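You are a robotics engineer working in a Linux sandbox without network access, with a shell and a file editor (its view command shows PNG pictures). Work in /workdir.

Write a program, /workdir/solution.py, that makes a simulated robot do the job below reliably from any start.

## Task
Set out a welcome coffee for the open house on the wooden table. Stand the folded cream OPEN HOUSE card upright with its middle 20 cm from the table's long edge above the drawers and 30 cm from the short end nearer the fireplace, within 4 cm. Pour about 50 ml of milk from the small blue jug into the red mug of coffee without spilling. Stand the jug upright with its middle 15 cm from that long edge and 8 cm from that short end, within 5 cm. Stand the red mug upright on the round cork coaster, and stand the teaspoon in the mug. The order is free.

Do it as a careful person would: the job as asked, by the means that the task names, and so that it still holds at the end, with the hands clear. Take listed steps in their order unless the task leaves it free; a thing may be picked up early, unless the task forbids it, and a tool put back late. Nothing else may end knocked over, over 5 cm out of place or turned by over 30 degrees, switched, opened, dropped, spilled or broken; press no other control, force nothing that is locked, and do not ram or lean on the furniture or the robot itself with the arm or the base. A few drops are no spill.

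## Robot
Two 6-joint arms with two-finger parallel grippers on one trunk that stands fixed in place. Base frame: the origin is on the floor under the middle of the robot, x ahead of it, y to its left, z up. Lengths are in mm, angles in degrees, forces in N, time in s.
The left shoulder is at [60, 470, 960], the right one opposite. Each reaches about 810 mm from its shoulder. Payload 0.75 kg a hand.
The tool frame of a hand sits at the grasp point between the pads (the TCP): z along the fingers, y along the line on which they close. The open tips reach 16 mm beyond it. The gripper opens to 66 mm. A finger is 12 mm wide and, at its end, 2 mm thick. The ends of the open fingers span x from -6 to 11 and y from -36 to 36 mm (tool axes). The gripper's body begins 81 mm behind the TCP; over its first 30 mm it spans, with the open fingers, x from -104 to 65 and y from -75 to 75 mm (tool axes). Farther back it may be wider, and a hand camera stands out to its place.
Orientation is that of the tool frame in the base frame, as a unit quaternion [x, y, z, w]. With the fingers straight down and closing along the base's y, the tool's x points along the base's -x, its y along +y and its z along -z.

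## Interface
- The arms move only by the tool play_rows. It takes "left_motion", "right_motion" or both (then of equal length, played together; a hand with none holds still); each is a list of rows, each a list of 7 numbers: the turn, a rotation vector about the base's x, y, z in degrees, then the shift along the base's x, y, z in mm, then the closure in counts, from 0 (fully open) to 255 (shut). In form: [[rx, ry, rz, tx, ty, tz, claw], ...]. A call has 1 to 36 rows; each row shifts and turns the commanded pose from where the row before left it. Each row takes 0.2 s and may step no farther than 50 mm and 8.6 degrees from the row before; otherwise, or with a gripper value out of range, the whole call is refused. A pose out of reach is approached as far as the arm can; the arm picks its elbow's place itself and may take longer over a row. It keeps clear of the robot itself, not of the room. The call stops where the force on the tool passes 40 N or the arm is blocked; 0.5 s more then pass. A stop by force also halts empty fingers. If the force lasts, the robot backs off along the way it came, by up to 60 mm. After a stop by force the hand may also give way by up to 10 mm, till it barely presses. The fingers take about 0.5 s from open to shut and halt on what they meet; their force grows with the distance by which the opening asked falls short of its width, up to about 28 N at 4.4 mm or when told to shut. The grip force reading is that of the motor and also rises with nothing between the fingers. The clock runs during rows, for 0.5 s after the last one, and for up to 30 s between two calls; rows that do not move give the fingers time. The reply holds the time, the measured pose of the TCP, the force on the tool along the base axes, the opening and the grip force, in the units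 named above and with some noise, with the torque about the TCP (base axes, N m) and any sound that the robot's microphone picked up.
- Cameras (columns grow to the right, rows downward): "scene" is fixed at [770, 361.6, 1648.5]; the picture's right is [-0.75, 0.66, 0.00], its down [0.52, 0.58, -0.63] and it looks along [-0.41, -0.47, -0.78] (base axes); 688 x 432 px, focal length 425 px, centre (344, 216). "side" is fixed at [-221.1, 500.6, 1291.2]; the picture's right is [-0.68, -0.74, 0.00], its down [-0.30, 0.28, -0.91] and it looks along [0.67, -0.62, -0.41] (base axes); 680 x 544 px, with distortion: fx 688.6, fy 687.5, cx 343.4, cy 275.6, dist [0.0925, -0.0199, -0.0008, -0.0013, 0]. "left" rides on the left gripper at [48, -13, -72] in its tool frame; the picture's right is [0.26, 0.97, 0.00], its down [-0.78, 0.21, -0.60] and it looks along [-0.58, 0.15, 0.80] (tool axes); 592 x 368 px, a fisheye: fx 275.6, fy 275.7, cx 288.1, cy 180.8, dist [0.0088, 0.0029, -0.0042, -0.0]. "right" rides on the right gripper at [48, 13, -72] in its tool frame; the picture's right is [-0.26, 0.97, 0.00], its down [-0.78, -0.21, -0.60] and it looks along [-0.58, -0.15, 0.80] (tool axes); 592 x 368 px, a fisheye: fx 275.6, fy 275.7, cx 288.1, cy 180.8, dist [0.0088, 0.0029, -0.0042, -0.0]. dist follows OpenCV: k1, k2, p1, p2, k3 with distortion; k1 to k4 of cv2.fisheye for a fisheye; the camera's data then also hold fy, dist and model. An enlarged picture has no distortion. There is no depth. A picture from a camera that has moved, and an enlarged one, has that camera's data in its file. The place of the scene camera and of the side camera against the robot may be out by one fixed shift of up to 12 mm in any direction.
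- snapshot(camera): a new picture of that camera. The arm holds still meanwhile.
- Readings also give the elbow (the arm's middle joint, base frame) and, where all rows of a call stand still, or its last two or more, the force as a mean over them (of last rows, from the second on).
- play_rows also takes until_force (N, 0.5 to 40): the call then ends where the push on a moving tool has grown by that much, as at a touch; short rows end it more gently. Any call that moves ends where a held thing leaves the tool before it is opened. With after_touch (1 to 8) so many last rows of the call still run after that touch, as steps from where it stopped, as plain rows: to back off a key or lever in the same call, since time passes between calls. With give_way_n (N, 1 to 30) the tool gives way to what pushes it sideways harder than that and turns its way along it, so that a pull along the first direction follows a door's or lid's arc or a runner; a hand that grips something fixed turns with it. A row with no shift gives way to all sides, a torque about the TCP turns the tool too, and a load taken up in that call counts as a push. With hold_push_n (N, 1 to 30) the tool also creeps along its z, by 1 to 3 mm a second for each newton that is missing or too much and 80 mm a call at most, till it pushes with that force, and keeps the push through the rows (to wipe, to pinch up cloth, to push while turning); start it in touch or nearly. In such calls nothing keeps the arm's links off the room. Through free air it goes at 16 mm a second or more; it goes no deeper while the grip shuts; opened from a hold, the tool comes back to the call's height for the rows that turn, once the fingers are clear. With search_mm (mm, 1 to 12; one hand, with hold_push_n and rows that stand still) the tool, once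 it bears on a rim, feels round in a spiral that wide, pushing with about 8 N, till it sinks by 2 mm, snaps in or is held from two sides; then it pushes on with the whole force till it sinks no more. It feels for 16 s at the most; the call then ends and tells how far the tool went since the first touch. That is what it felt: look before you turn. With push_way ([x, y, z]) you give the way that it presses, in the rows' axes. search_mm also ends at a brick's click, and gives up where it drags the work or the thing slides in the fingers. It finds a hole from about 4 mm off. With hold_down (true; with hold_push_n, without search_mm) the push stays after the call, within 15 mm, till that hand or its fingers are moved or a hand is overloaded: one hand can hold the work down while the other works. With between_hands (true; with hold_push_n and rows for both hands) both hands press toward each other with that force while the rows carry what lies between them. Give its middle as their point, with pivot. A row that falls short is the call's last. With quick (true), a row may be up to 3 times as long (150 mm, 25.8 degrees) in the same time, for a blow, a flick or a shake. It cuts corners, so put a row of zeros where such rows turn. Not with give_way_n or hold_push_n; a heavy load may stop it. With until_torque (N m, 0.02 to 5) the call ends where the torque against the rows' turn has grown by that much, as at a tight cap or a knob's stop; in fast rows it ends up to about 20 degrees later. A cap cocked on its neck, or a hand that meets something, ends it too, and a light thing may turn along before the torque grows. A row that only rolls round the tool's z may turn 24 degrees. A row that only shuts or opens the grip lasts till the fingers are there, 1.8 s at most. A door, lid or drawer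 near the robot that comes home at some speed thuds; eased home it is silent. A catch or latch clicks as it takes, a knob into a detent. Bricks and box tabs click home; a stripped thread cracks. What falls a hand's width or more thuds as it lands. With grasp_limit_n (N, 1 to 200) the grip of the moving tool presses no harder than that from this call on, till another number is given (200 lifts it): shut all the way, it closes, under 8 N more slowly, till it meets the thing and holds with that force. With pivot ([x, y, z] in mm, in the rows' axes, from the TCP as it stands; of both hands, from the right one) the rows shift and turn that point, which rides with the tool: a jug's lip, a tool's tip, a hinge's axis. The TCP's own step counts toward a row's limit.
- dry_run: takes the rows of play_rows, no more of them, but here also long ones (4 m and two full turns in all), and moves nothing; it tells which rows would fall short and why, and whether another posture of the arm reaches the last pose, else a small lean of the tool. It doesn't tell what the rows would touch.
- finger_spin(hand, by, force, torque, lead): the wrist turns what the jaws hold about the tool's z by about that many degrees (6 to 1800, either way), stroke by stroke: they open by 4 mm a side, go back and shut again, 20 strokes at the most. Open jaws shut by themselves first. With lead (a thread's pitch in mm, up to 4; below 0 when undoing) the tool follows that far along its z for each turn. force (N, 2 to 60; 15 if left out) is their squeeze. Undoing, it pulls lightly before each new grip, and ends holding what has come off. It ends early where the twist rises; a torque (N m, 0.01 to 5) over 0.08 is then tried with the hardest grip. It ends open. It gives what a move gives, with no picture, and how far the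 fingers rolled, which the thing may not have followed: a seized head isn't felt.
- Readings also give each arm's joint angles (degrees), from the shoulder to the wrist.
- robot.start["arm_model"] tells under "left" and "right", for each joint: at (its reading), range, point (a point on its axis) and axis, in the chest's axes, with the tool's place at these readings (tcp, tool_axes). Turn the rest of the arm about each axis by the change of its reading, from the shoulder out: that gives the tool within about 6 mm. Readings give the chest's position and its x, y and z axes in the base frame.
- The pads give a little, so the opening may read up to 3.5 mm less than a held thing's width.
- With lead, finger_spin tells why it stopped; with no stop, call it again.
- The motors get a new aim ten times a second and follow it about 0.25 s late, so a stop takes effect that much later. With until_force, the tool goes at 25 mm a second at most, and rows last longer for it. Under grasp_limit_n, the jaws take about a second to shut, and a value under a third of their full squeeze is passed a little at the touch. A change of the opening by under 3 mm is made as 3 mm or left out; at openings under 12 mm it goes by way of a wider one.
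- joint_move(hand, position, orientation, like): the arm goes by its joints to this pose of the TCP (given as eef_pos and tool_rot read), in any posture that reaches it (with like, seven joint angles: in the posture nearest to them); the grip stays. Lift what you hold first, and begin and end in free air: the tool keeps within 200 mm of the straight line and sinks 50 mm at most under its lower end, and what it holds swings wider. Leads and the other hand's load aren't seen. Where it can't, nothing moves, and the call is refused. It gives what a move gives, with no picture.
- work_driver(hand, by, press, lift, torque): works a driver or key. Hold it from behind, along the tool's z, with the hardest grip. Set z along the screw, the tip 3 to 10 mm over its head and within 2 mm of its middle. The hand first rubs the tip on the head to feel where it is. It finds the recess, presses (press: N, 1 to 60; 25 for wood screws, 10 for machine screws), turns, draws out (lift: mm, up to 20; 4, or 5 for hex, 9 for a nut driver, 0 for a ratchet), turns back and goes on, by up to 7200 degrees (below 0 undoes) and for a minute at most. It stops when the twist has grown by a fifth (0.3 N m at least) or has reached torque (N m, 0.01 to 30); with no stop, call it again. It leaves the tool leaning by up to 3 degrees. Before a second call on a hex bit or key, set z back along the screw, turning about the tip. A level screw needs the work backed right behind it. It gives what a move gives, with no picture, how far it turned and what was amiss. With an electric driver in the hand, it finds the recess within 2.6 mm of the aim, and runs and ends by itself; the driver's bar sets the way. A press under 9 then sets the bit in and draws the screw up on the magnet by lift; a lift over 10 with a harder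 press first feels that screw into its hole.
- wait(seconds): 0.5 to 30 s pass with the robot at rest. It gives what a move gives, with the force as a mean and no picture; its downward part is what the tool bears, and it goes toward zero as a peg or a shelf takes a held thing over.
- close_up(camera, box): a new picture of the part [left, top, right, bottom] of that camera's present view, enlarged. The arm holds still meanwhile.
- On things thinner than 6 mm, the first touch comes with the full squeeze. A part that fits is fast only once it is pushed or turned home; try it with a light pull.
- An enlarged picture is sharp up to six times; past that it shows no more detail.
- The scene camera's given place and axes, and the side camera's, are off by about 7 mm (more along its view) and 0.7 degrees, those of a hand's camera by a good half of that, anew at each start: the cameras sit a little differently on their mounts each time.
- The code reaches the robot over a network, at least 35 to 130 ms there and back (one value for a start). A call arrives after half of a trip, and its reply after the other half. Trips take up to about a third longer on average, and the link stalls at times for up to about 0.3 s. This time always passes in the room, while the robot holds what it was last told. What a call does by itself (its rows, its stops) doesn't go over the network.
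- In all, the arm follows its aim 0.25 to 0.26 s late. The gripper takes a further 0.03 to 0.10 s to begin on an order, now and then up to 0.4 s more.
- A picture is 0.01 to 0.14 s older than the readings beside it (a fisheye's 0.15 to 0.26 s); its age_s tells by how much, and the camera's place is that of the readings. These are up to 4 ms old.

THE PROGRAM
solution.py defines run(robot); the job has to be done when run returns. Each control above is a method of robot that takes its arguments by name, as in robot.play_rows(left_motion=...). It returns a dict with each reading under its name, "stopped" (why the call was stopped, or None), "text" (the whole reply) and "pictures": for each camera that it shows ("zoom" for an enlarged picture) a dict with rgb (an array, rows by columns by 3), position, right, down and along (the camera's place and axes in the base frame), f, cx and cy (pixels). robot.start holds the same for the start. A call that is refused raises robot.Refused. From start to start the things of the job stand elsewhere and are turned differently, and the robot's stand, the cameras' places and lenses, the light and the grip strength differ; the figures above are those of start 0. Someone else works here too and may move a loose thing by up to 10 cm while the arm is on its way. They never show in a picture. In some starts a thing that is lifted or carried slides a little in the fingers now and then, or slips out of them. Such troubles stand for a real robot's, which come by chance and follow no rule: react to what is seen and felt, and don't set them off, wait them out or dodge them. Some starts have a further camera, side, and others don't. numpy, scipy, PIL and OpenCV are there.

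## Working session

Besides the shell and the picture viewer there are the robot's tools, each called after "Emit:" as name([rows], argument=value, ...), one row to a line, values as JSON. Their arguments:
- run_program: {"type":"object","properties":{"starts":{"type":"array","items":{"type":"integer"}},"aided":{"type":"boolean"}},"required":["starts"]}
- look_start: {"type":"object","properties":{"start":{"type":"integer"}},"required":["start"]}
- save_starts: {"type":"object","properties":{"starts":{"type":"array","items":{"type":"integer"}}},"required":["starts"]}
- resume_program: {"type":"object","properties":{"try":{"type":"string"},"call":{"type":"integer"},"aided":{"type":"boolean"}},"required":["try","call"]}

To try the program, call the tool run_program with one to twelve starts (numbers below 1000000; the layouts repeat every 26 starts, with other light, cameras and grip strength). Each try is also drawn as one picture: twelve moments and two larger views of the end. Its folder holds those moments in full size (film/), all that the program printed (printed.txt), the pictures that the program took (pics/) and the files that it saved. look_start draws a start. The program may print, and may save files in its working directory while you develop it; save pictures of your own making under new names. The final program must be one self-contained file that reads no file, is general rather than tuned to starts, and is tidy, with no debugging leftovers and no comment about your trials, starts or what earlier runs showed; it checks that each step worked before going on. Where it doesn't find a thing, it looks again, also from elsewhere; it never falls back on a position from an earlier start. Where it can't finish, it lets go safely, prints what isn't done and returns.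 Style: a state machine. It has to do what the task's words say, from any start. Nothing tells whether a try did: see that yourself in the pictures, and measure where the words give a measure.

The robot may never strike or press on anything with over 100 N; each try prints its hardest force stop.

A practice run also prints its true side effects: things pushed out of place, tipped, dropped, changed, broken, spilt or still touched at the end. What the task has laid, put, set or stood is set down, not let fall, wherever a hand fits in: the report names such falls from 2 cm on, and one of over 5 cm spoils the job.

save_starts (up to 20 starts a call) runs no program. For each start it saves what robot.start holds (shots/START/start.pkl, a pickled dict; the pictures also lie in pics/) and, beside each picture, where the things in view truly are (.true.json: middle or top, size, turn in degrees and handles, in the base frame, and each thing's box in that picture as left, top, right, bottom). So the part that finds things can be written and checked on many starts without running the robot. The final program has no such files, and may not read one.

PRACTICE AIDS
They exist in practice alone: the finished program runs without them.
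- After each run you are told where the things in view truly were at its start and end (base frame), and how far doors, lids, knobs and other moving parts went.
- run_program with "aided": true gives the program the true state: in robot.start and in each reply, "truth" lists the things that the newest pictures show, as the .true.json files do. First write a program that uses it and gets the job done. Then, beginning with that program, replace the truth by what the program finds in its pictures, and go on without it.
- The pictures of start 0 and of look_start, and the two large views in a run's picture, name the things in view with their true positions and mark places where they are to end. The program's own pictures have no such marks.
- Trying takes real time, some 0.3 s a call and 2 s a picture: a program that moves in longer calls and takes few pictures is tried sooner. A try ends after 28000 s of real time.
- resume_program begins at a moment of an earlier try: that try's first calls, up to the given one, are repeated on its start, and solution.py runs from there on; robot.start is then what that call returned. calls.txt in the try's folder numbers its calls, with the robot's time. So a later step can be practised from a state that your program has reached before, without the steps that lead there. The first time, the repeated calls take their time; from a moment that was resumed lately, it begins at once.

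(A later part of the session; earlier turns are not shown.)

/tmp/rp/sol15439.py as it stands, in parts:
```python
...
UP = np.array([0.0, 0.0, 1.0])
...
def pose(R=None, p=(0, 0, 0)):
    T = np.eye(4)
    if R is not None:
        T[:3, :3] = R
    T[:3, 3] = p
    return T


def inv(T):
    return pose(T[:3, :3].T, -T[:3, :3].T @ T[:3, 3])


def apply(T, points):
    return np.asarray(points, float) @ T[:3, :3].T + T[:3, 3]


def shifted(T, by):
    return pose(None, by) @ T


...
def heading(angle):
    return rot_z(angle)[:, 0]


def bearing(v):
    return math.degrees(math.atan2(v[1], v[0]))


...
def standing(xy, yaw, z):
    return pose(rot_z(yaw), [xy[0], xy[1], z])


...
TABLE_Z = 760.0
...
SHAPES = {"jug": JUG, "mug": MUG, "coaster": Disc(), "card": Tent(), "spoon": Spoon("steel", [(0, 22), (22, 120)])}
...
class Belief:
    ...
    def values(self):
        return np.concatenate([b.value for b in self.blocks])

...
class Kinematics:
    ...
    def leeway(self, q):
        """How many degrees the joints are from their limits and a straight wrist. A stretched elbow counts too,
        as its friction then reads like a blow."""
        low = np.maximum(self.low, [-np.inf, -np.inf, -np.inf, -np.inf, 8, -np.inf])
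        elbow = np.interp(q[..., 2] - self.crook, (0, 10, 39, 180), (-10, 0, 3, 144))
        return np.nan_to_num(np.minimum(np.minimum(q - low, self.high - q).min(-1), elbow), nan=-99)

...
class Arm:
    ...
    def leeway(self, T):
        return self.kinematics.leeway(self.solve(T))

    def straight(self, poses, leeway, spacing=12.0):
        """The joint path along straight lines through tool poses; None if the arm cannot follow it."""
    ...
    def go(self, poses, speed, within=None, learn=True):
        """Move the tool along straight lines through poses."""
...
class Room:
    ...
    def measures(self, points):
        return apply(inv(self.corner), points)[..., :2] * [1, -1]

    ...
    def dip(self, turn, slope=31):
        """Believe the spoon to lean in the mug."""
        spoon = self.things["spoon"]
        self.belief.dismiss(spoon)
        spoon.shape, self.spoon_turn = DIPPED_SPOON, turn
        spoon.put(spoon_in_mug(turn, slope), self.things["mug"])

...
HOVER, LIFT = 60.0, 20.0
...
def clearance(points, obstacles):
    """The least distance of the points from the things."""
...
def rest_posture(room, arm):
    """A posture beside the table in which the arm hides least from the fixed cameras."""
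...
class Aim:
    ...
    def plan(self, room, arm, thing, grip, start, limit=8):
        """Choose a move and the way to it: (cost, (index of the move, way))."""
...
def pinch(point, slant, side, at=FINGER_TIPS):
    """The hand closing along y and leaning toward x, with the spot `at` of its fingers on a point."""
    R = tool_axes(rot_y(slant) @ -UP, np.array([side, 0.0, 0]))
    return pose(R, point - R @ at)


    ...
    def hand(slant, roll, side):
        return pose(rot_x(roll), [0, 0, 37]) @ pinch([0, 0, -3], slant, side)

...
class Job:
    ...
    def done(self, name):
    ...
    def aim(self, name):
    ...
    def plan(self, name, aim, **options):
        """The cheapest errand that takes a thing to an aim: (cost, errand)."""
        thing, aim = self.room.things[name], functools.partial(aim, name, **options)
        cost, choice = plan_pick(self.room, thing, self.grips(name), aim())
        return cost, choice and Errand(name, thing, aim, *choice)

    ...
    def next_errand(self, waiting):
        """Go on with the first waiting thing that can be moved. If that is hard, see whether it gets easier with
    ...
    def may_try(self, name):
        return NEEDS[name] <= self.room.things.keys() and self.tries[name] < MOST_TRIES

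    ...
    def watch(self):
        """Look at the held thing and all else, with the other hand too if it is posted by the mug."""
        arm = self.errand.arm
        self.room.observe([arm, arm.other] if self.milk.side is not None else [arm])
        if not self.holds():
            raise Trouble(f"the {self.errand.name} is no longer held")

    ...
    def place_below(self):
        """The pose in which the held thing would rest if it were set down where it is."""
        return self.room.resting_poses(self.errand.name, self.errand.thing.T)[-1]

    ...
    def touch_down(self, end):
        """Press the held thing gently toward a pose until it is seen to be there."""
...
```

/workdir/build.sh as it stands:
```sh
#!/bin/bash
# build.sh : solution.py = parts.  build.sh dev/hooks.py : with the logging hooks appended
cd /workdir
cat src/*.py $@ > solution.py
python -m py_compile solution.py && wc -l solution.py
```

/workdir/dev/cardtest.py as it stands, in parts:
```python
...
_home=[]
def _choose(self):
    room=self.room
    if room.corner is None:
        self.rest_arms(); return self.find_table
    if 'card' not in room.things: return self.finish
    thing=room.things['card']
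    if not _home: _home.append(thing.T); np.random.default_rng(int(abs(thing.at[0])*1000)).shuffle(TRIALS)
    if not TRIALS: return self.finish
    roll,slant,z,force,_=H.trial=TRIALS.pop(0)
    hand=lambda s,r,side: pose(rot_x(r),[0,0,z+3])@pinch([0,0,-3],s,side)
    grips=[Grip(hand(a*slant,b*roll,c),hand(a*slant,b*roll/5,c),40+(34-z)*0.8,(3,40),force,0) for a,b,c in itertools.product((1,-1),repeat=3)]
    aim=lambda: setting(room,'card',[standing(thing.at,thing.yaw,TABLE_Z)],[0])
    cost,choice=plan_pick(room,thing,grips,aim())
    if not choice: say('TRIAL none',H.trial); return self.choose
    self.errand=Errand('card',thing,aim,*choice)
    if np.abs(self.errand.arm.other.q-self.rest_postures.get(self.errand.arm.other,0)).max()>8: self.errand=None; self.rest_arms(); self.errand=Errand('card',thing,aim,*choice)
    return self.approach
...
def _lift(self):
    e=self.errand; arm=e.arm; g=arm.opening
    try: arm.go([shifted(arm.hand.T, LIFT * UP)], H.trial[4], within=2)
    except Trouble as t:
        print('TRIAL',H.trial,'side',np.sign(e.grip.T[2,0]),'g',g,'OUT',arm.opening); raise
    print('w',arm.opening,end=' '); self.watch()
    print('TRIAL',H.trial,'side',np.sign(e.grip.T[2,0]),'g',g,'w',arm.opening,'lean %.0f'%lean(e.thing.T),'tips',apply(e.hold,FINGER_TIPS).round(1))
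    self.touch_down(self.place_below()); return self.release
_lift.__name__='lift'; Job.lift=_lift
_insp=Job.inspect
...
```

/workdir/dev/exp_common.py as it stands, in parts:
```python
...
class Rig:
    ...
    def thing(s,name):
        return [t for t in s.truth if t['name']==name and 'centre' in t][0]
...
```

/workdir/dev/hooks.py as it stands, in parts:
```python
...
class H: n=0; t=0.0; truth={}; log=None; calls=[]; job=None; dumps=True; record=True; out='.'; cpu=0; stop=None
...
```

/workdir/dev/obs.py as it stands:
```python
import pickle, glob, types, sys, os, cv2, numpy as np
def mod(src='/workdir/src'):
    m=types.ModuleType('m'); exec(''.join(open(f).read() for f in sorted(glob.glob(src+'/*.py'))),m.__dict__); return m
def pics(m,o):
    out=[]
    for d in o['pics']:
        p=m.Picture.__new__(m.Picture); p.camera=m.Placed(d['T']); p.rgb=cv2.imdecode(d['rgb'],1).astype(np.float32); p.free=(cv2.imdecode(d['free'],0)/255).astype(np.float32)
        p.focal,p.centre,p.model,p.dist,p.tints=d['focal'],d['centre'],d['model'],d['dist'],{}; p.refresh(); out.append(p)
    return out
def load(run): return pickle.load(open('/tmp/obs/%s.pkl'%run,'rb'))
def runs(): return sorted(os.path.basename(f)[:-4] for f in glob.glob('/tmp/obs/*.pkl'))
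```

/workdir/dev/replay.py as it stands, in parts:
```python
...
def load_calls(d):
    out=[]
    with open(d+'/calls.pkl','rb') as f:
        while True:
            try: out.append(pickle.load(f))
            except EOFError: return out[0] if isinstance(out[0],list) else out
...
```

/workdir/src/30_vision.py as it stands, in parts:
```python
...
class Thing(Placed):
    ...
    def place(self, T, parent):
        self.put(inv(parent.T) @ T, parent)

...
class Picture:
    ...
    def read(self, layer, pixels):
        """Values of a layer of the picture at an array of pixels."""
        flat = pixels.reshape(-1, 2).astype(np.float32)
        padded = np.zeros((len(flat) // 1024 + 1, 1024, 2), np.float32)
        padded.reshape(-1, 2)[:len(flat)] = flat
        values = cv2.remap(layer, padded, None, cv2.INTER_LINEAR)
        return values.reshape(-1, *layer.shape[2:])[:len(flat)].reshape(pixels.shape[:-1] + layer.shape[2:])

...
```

```bash
cd /workdir && cat > dev/t_c.py <<'E'
import sys,glob
from replay import *
for d in sorted(sum((glob.glob('/workdir/runs/%s_start*'%p) for p in sys.argv[1:]),[])):
    calls=load_calls(d); print(d[14:]); 
    for i,(c,a,r) in enumerate(calls):
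        if c=='play_rows' and 'grasp_limit_n' in a and not isinstance(r,str):
            side='left' if 'left_motion' in a else 'right'
            if a[side+'_motion'][-1][-1]==255:
                from scipy.spatial.transform import Rotation as R
                M=R.from_quat(r[side+'_tool_rot']).as_matrix()
                out='  F%4.1f roll %3.0f lean %2.0f: '%(a['grasp_limit_n'],abs(np.degrees(np.arcsin(M[2,1]))),np.degrees(np.arccos(-M[2,2])))
                last=None
                for c2,a2,r2 in calls[i:i+9]:
                    if isinstance(r2,str) or side+'_width' not in r2: continue
                    s='%.1f/%.0f%s'%(r2[side+'_width'],r2[side+'_finger_force'],'!' if r2.get('stopped') else '')
                    if s!=last: out+=s+' '
                    last=s
                    if r2.get('stopped'): break
                print(out)
E
cd dev && python t_c.py 031 032
```

```text
031_start33
  F 7.0 roll  19 lean 33: 28.8/6 23.2/4 12.9/7 12.9/6 12.6/6 12.9/6 
  F 7.0 roll  21 lean 34: 21.0/6 16.8/5 
  F14.0 roll  31 lean 34: 30.8/13 16.0/12 16.0/11 15.7/13 16.0/13 
  F 3.5 roll  20 lean 24: 28.0/3 15.1/4! 
  F 3.5 roll  20 lean 33: 30.0/4 17.4/4! 
  F14.0 roll  20 lean 33: 27.7/12 21.3/13 21.3/12 21.0/12 
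  F14.0 roll  20 lean 25: 28.6/12 21.6/13 21.6/12 
  F 7.0 roll  20 lean 24: 28.0/4 10.4/12! 
  F14.0 roll  20 lean 33: 19.0/12 15.1/13 15.1/12 15.1/13 14.6/12 14.6/11 
  F 7.0 roll  29 lean 40: 32.5/6 17.6/9! 
  F14.0 roll  20 lean 24: 19.0/12 14.0/12 14.0/13 14.0/12 14.0/13 
  F 7.0 roll  20 lean 24: 18.8/6 15.7/5 
031_start37
  F14.0 roll  18 lean 33: 20.9/13 16.0/12 15.7/12 
  F 7.0 roll  18 lean 23: 20.2/5 6.0/13 6.2/7 40.2/0 
  F 7.0 roll  28 lean 38: 31.5/5 14.6/8! 
  F14.0 roll  19 lean 33: 28.8/12 21.7/12 21.7/11 20.7/12 
  F 3.5 roll  18 lean 23: 27.9/3 12.2/4! 
  F14.0 roll  28 lean 31: 28.6/12 10.8/12! 
031_start59
  F14.0 roll  21 lean 25: 26.5/13 19.9/12 
  F 7.0 roll  21 lean 26: 27.3/6 21.4/6 21.4/5 
  F14.0 roll  30 lean 34: 25.7/12 17.9/12 
  F14.0 roll  19 lean 33: 20.3/12 16.0/12 16.0/13 16.0/12 16.0/13 
  F 3.5 roll  20 lean 24: 26.9/4 14.8/5! 
  F 7.0 roll  21 lean 25: 18.7/6 16.0/6 16.0/5 16.0/6 15.6/5 15.6/6 
  F 7.0 roll  19 lean 33: 20.7/6 16.8/6 16.8/5 
  F 3.5 roll  19 lean 33: 30.0/4 16.0/3! 
  F 7.0 roll  19 lean 33: 29.2/6 24.2/6 23.8/6 
  F14.0 roll  19 lean 33: 29.2/12 21.8/13 
  F 7.0 roll  29 lean 39: 30.0/6 13.3/6! 
  F14.0 roll  19 lean 24: 19.1/13 14.8/12 14.8/11 14.4/12 14.4/11 
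031_start63
  F 7.0 roll  18 lean 33: 29.0/5 13.2/6! 
  F 7.0 roll  19 lean 33: 21.4/6 7.0/10! 
  F14.0 roll  28 lean 31: 29.3/13 11.3/6 10.8/14 10.6/13 10.8/14 
032_start33
  F20.0 roll  21 lean 25: 21.6/18 2.5/18 2.2/18 2.0/17 2.5/18 2.5/19 2.5/20 2.5/19 
  F20.0 roll  29 lean 39: 21.0/19 0.0/16! 
  F14.0 roll  29 lean 40: 25.8/11 16.5/12 16.5/11 16.2/12 
  F14.0 roll  29 lean 39: 20.7/12 16.0/13 16.0/12 16.0/13 16.0/12 16.0/13 
  F20.0 roll  20 lean 20: 20.4/18 5.3/16 5.0/19 4.5/20 42.3/0 
  F14.0 roll  30 lean 30: 20.7/12 14.0/11 14.0/12 13.7/13 13.4/12 
  F20.0 roll  30 lean 30: 19.6/18 0.0/26! 
  F20.0 roll  37 lean 40: 24.9/18 5.6/20 5.0/17 1.1/19 0.0/25! 
  F14.0 roll  30 lean 30: 22.1/12 16.0/12 16.0/13 16.0/12 
  F20.0 roll  30 lean 30: 21.0/18 4.5/18 4.5/19 42.6/0 
  F20.0 roll  29 lean 40: 23.0/18 5.9/18 5.6/18 42.6/0 
032_start37
  F20.0 roll  36 lean 38: 23.5/18 0.0/25! 
  F14.0 roll  28 lean 28: 20.0/12 1.5/32! 
  F14.0 roll  28 lean 28: 22.5/11 3.9/12 3.2/12 2.9/11 2.9/13 2.9/12 2.9/13 2.9/12 
032_start59
  F14.0 roll  30 lean 30: 23.8/11 15.2/12 
  F14.0 roll  29 lean 39: 26.1/12 16.0/12 16.0/13 
  F20.0 roll  31 lean 41: 21.4/22 17.6/22! 
  F20.0 roll  20 lean 20: 20.7/22 5.9/22 5.5/21 5.5/22 42.1/0 
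  F20.0 roll  30 lean 30: 19.9/22 16.4/22! 
  F20.0 roll  20 lean 25: 21.4/22 5.5/22 5.1/22 5.1/23 5.1/22 
  F20.0 roll  29 lean 40: 22.2/22 4.7/22 4.3/22 3.9/22 3.9/21 3.9/22 
  F20.0 roll  37 lean 39: 21.1/22 0.0/18! 
  F20.0 roll  30 lean 30: 21.1/22 0.0/17! 
  F14.0 roll  30 lean 30: 23.4/13 15.6/12 15.2/13 14.8/12 
  F14.0 roll  29 lean 40: 24.2/13 17.6/13 17.6/12 17.6/13 17.6/12 17.2/12 
032_start63
  F14.0 roll  28 lean 39: 23.8/14 7.0/14 6.0/12 6.0/11 
  F20.0 roll  28 lean 38: 21.8/16 1.2/15 0.0/24 0.0/24! 
  F20.0 roll  37 lean 39: 26.6/16 2.2/16 1.2/17 0.0/24! 
```

```bash
cd /workdir && ls shots | head -80 | tr '\n' ' '; ls shots/0 shots/0/pics; python - <<'E'
import json,glob
for s in range(26):
    f=sorted(glob.glob('/workdir/shots/%d/pics/*scene*.true.json'%s))[0]
    T=json.load(open(f)); T=T if isinstance(T,list) else T['things']
    d={t['name']:t for t in T}
    print(s,*['%s %s %s;'%(n[:6],[round(x) for x in d[n]['centre'][:2]],round(d[n]['yaw'])) for n in ('open house sign','mug','milk jug','coaster','teaspoon') if n in d and 'centre' in d[n]])
E
```

```text
0 1 10 100 101 102 103 104 105 106 107 108 109 11 110 111 112 113 114 115 116 117 12 13 14 15 16 17 18 19 2 20 21 22 23 24 25 26 27 28 29 3 30 31 32 33 34 35 36 37 38 39 4 5 52 6 63 7 8 9 shots/0:
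pics
start.pkl

shots/0/pics:
000_left.json
000_left.png
000_left.true.json
000_right.json
000_right.png
000_right.true.json
000_scene.json
000_scene.png
000_scene.true.json
000_side.json
000_side.png
000_side.true.json
0 open h [566, -91] 117; mug [454, 41] 135; milk j [381, 126] 45; coaste [523, 127] 45; teaspo [502, 233] 135;
1 open h [521, -9] -14; mug [388, 71] 53; milk j [257, 185] 131; coaste [453, 198] 45; teaspo [431, 304] 135;
2 open h [468, 35] 46; mug [401, 114] 52; milk j [345, 232] 45; coaste [488, 233] 45; teaspo [467, 339] 135;
3 open h [478, -54] 140; mug [380, 108] -48; milk j [269, 179] -141; coaste [453, 198] 45; teaspo [431, 304] 135;
4 open h [551, -50] 2; mug [355, 35] 49; milk j [267, 143] 59; coaste [453, 127] 45; teaspo [431, 233] 135;
5 open h [533, -60] 23; mug [392, 75] -48; milk j [310, 197] 45; coaste [453, 198] 45; teaspo [431, 304] 135;
6 open h [548, 5] 120; mug [348, 101] -37; milk j [287, 227] 59; coaste [453, 198] 45; teaspo [431, 304] 135;
7 open h [383, -368] 159; mug [314, -205] -102; milk j [313, -42] -3; coaste [460, -180] 0; teaspo [520, -90] 90;
8 open h [474, -49] -42; mug [394, 53] 108; milk j [274, 204] 39; coaste [453, 198] 45; teaspo [431, 304] 135;
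9 open h [494, -35] -76; mug [366, 86] -164; milk j [287, 182] 41; coaste [453, 198] 45; teaspo [431, 304] 135;
10 open h [496, -23] 44; mug [395, 64] 83; milk j [269, 182] 132; coaste [453, 198] 45; teaspo [431, 304] 135;
11 open h [323, -362] -177; mug [341, -188] -107; milk j [356, -56] 14; coaste [460, -180] 0; teaspo [520, -90] 90;
12 open h [482, -13] -67; mug [366, 90] -166; milk j [310, 197] 45; coaste [453, 198] 45; teaspo [431, 304] 135;
13 open h [598, 33] -19; mug [389, 90] -31; milk j [269, 191] 93; coaste [453, 198] 45; teaspo [431, 304] 135;
14 open h [569, -89] -25; mug [475, 4] -125; milk j [266, 226] 44; coaste [453, 198] 45; teaspo [431, 304] 135;
15 open h [549, 53] 13; mug [371, 160] 14; milk j [310, 267] 45; coaste [453, 269] 45; teaspo [431, 375] 135;
16 open h [583, 20] -111; mug [377, 69] 127; milk j [270, 182] -149; coaste [453, 198] 45; teaspo [431, 304] 135;
17 open h [487, -23] -145; mug [376, 88] -30; milk j [302, 200] 45; coaste [453, 198] 45; teaspo [431, 304] 135;
18 open h [564, -1] 0; mug [369, 69] -28; milk j [268, 192] 109; coaste [453, 198] 45; teaspo [431, 304] 135;
19 open h [600, -28] -173; mug [326, 123] 53; milk j [256, 206] 37; coaste [453, 198] 45; teaspo [431, 304] 135;
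20 open h [500, 13] 158; mug [358, 107] -23; milk j [266, 188] -130; coaste [453, 198] 45; teaspo [431, 304] 135;
21 open h [663, 126] -61; mug [471, 60] -5; milk j [333, 244] 41; coaste [488, 233] 45; teaspo [467, 339] 135;
22 open h [560, 47] -157; mug [414, 107] 59; milk j [314, 233] 73; coaste [488, 233] 45; teaspo [467, 339] 135;
23 open h [614, 80] 120; mug [442, 84] -13; milk j [289, 284] -51; coaste [453, 269] 45; teaspo [431, 375] 135;
24 open h [461, 16] 57; mug [383, 112] 135; milk j [310, 197] 45; coaste [453, 198] 45; teaspo [431, 304] 135;
25 open h [441, 32] -133; mug [383, 112] 135; milk j [257, 207] 45; coaste [453, 198] 45; teaspo [431, 304] 135;
```

```bash
cd /workdir/dev && cat > plansim.py <<'E'
"""offline planning over layouts: plansim.py SRC shake layouts..."""
import sys,json,glob,pickle,time,obs,numpy as np
np.set_printoptions(precision=1,suppress=True,linewidth=200)
NAMES={'jug':'milk jug','mug':'mug','card':'open house sign','coaster':'coaster','spoon':'teaspoon'}
def build(m,s):
    class R: start=pickle.load(open('/workdir/shots/%d/start.pkl'%s,'rb'))
    job=m.Job(R); room=job.room; d={}
    for f in glob.glob('/workdir/shots/%d/pics/*.true.json'%s):
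        T=json.load(open(f)); T=T if isinstance(T,list) else T['things']; d.update({t['name']:t for t in T if 'centre' in t})
    for n,N in NAMES.items():
        c=np.array(d[N]['centre'],float); y=d[N]['yaw']
        if n=='mug': c=c-18.6*m.heading(y)
        if n=='jug': c=c-18.9*m.heading(y)
        if n=='spoon': c=c+48*m.heading(y); y+=180
        room.things[n]=m.Thing(m.SHAPES[n],m.standing(c,y,760),room.table)
    room.missing=set(); yaw=d['coaster']['yaw']; C=m.standing(room.things['coaster'].at,yaw,760)
    room.corner=C@m.pose(None,[-190,180,0])
    places=np.array([t.at for t in room.things.values()])
    room.free_area=np.maximum([200,300],[0,room.measures(places)[:,1].max()])
    for a in room.arms: a.joints.read=m.rest_posture(room,a)
    return job
def shake(m,job,name,rng):
    room=job.room; t=room.things[name]
    for _ in range(200):
        T=m.standing(t.at+rng.uniform(30,100)*m.heading(rng.uniform(0,360)),t.yaw+rng.uniform(-20,20),760); u,v=room.measures(T[:3,3])
        tr=m.Thing(t.shape,T); oth=[o for o in room.things.values() if o is not t]
        if 55<u<225 and v>55 and m.clearance(tr.cloud,oth)>12: t.place(T,room.table); return
def describe(m,e):
    if e.name!='card': return ''
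    G=e.grip.T; z=G[:3,2]; roll=np.degrees(np.arcsin(abs(G[2,1]))); slant=np.degrees(np.arcsin(abs(z[0])))
    return '(s%.0f r%.0f x%.0f l%.0f)'%(slant,roll,abs(m.apply(G,m.FINGER_TIPS)[0]),e.arm.leeway(e.thing.T@G))
def simulate(m,job,until=('card','mug','spoon')):
    room=job.room; out=[]; 
    while True:
        waiting=[n for n in m.NEEDS if job.may_try(n) and not job.done(n)]
        if not waiting: return out
        e=job.next_errand(waiting)
        if e is None: return out+['NO WAY '+','.join(waiting)]
        job.tries[e.name]+=1; aim=e.aim(); kind=e.aim.func.__name__
        out.append(e.name+('' if kind=='aim' else '~')+':'+e.arm.name[0]+describe(m,e))
        T=aim.moves[e.move,-1]
        if aim.then:
            job.milk.first_level,job.milk.level=50,63
            T=aim.then.moves[aim.then.plan(room,e.arm,e.thing,e.grip,aim.moves[e.move,0])[1][0],-1]
        if e.name=='spoon' and kind=='aim': room.dip(m.bearing((m.inv(room.things['mug'].T)@T)[:3,0]))
        else: e.thing.place(T,room.table)
if __name__=='__main__':
    m=obs.mod(sys.argv[1]); sh=sys.argv[2]
    for s in map(int,sys.argv[3:] or range(26)):
        job=build(m,s%26); t0=time.process_time(); c=job.room.things['card']
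        if sh!='-': shake(m,job,sh,np.random.default_rng(s))
        at=c.at[:2].round(),round(c.yaw)%180
        print(s,*at,' '.join(simulate(m,job)),'%.0fs'%(time.process_time()-t0),flush=True)
E
export OMP_NUM_THREADS=1; time python plansim.py /workdir/src - | tee /tmp/ps_base.txt
```

```text
0 [566. -91.] 117 spoon:l mug~:l card~:r(s28 r20 x0 l10) card:l(s40 r10 x0 l15) mug:l jug:l 64s
1 [521.  -9.] 166 spoon:l mug:l card:l(s50 r0 x0 l16) jug:l 16s
2 [468.  35.] 46 spoon:l mug~:l card:l(s28 r20 x0 l20) mug:l jug:l 16s
3 [478. -54.] 140 spoon:l card:l(s40 r0 x0 l17) mug:l jug:l 3s
4 [551. -50.] 2 spoon:l card:r(s40 r0 x0 l15) mug:l jug:l 5s
5 [533. -60.] 23 spoon:l mug:l card~:r(s28 r0 x0 l20) card:l(s15 r10 x0 l14) jug:l 44s
6 [548.   5.] 120 spoon:l card:l(s40 r0 x0 l18) mug:l jug:l 4s
7 [ 383. -368.] 159 spoon:r card:r(s0 r0 x0 l34) mug:r jug:r 4s
8 [474. -49.] 138 spoon:l mug~:l card:l(s40 r10 x0 l18) mug:l jug:l 14s
9 [494. -35.] 104 spoon:l card:l(s40 r0 x0 l15) mug:l jug:l 4s
10 [496. -23.] 44 spoon:l mug~:l card~:r(s28 r0 x0 l23) card:l(s15 r10 x0 l15) mug:l jug:l 49s
11 [ 323. -362.] 3 spoon:r card:r(s0 r0 x0 l30) mug:r jug:r 2s
12 [482. -13.] 113 spoon:l card:l(s28 r10 x0 l8) mug:l jug:l 12s
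13 [598.  33.] 161 spoon:l card:l(s40 r10 x0 l11) mug:l jug:l 3s
14 [569. -89.] 155 spoon:l mug:l card~:r(s40 r10 x0 l11) card:l(s15 r0 x0 l10) jug:l 38s
15 [549.  53.] 13 spoon:l card:l(s28 r20 x0 l20) mug:l jug:l 4s
16 [583.  20.] 69 spoon:l mug:l mug~:l card~:r(s50 r10 x0 l8) card:l(s28 r0 x0 l24) mug:l jug:l 38s
17 [487. -23.] 35 spoon:l mug:l card~:r(s28 r0 x0 l24) card:l(s15 r10 x0 l14) jug:l 36s
18 [564.  -1.] 0 spoon:l card:l(s40 r20 x0 l12) mug:l jug:l 11s
19 [600. -28.] 7 spoon:l card~:r(s50 r10 x0 l13) card:l(s40 r0 x0 l14) mug:l jug:l 20s
20 [500.  13.] 158 spoon:l card:l(s28 r0 x0 l15) mug:l jug:l 3s
21 [663. 126.] 119 spoon:l card:l(s50 r10 x0 l14) mug:l jug:l 3s
22 [560.  47.] 23 spoon:l mug~:l card:l(s40 r20 x0 l13) mug:l jug:l 14s
23 [614.  80.] 120 spoon:l card:l(s50 r0 x0 l16) mug:l jug:l 4s
24 [461.  16.] 57 spoon:l mug~:l card:l(s28 r10 x0 l11) mug:l jug:l 17s
25 [441.  32.] 47 spoon:l mug~:l card:l(s15 r10 x0 l17) mug:l jug:l 16s
real	7m27.152s
user	7m12.499s
sys	0m14.361s
```

```bash
cd /workdir && python - <<'E'
import re
s=open('dev/cardtest.py').read()
s=re.sub(r"TRIALS=\[.*\]\n","""NEAR=[(r,s,0,f) for r,s in ((20,28),(20,15),(20,0),(10,15),(10,0)) for f in (9,11)]+[(20,28,25,10),(10,15,25,10)]
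FAR=[(0,58,25,10),(0,58,25,7),(10,58,25,10),(0,50,25,10),(10,50,25,10),(20,50,25,10),(0,40,25,10),(0,64,25,10),(0,58,32,10)]
TRIALS=[]
""",s,1)
s=s.replace("if not _home: _home.append(thing.T);","if not _home: _home.append(thing.T); TRIALS.extend(NEAR if thing.at[1]<-200 else FAR);")
s=s.replace("roll,slant,z,force,_=H.trial","z=34; roll,slant,off,force=H.trial")
s=s.replace("pinch([0,0,-3],s,side)","pinch([np.sign(s)*off,0,-3],s,side)")
s=s.replace("H.trial[4]","25")
s=s.replace("[standing(thing.at,thing.yaw,TABLE_Z)]","[standing(thing.at,thing.yaw,TABLE_Z),_home[0]]").replace(",[0])\n    cost",",[1,0])\n    cost")
s=s.replace("    self.touch_down(self.place_below()); return self.release\n","""    end=_home[0]
    if arm.straight([arm.hand.T,shifted(end,LIFT*UP)@e.hold,end@e.hold],leeway=2) is None: end=self.place_below()
    arm.go([shifted(end,LIFT*UP)@e.hold,shifted(end,6*UP)@e.hold],45,within=1.5)
    self.touch_down(end); return self.release
""")
s=s.replace("    print('w',arm.opening,end=' '); self.watch()\n    print('TRIAL',H.trial,'side',np.sign(e.grip.T[2,0]),'g',g,'w',arm.opening,","    print(H.trial,'side %.0f'%np.sign(e.grip.T[2,0]),'g',g,'w',arm.opening,end=' '); self.watch()\n    print(")
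open('dev/cardtest.py','w').write(s)
E
cat dev/cardtest.py; ./build.sh dev/hooks.py dev/cardtest.py && cd dev && python - <<'E'
import obs,numpy as np
m=obs.mod(); T=m.pinch([0,0,0],50,1); print(T[:3,2],T[:3,3])
E
```

```text
# experiment: card grips
NEAR=[(r,s,0,f) for r,s in ((20,28),(20,15),(20,0),(10,15),(10,0)) for f in (9,11)]+[(20,28,25,10),(10,15,25,10)]
FAR=[(0,58,25,10),(0,58,25,7),(10,58,25,10),(0,50,25,10),(10,50,25,10),(20,50,25,10),(0,40,25,10),(0,64,25,10),(0,58,32,10)]
TRIALS=[]
_home=[]
def _choose(self):
    room=self.room
    if room.corner is None:
        self.rest_arms(); return self.find_table
    if 'card' not in room.things: return self.finish
    thing=room.things['card']
    if not _home: _home.append(thing.T); TRIALS.extend(NEAR if thing.at[1]<-200 else FAR); np.random.default_rng(int(abs(thing.at[0])*1000)).shuffle(TRIALS)
    if not TRIALS: return self.finish
    z=34; roll,slant,off,force=H.trial=TRIALS.pop(0)
    hand=lambda s,r,side: pose(rot_x(r),[0,0,z+3])@pinch([np.sign(s)*off,0,-3],s,side)
    grips=[Grip(hand(a*slant,b*roll,c),hand(a*slant,b*roll/5,c),40+(34-z)*0.8,(3,40),force,0) for a,b,c in itertools.product((1,-1),repeat=3)]
    aim=lambda: setting(room,'card',[standing(thing.at,thing.yaw,TABLE_Z),_home[0]],[1,0])
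    cost,choice=plan_pick(room,thing,grips,aim())
    if not choice: say('TRIAL none',H.trial); return self.choose
    self.errand=Errand('card',thing,aim,*choice)
    if np.abs(self.errand.arm.other.q-self.rest_postures.get(self.errand.arm.other,0)).max()>8: self.errand=None; self.rest_arms(); self.errand=Errand('card',thing,aim,*choice)
    return self.approach
_choose.__name__='choose'; Job.choose=_choose
def _lift(self):
    e=self.errand; arm=e.arm; g=arm.opening
    try: arm.go([shifted(arm.hand.T, LIFT * UP)], 25, within=2)
    except Trouble as t:
        print('TRIAL',H.trial,'side',np.sign(e.grip.T[2,0]),'g',g,'OUT',arm.opening); raise
    print(H.trial,'side %.0f'%np.sign(e.grip.T[2,0]),'g',g,'w',arm.opening,end=' '); self.watch()
    print('lean %.0f'%lean(e.thing.T),'tips',apply(e.hold,FINGER_TIPS).round(1))
    end=_home[0]
    if arm.straight([arm.hand.T,shifted(end,LIFT*UP)@e.hold,end@e.hold],leeway=2) is None: end=self.place_below()
    arm.go([shifted(end,LIFT*UP)@e.hold,shifted(end,6*UP)@e.hold],45,within=1.5)
    self.touch_down(end); return self.release
_lift.__name__='lift'; Job.lift=_lift
_insp=Job.inspect
def _inspect(self):
    if self.room.corner is None or self.room.missing: return _insp(self)
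    self.errand=None; return self.choose
_inspect.__name__='inspect'; Job.inspect=_inspect
2611 solution.py
[-0.76604444  0.         -0.64278761] [10.19979074  0.         12.73594397]<stdin>:3: DeprecationWarning: 'count' is passed as positional argument
```

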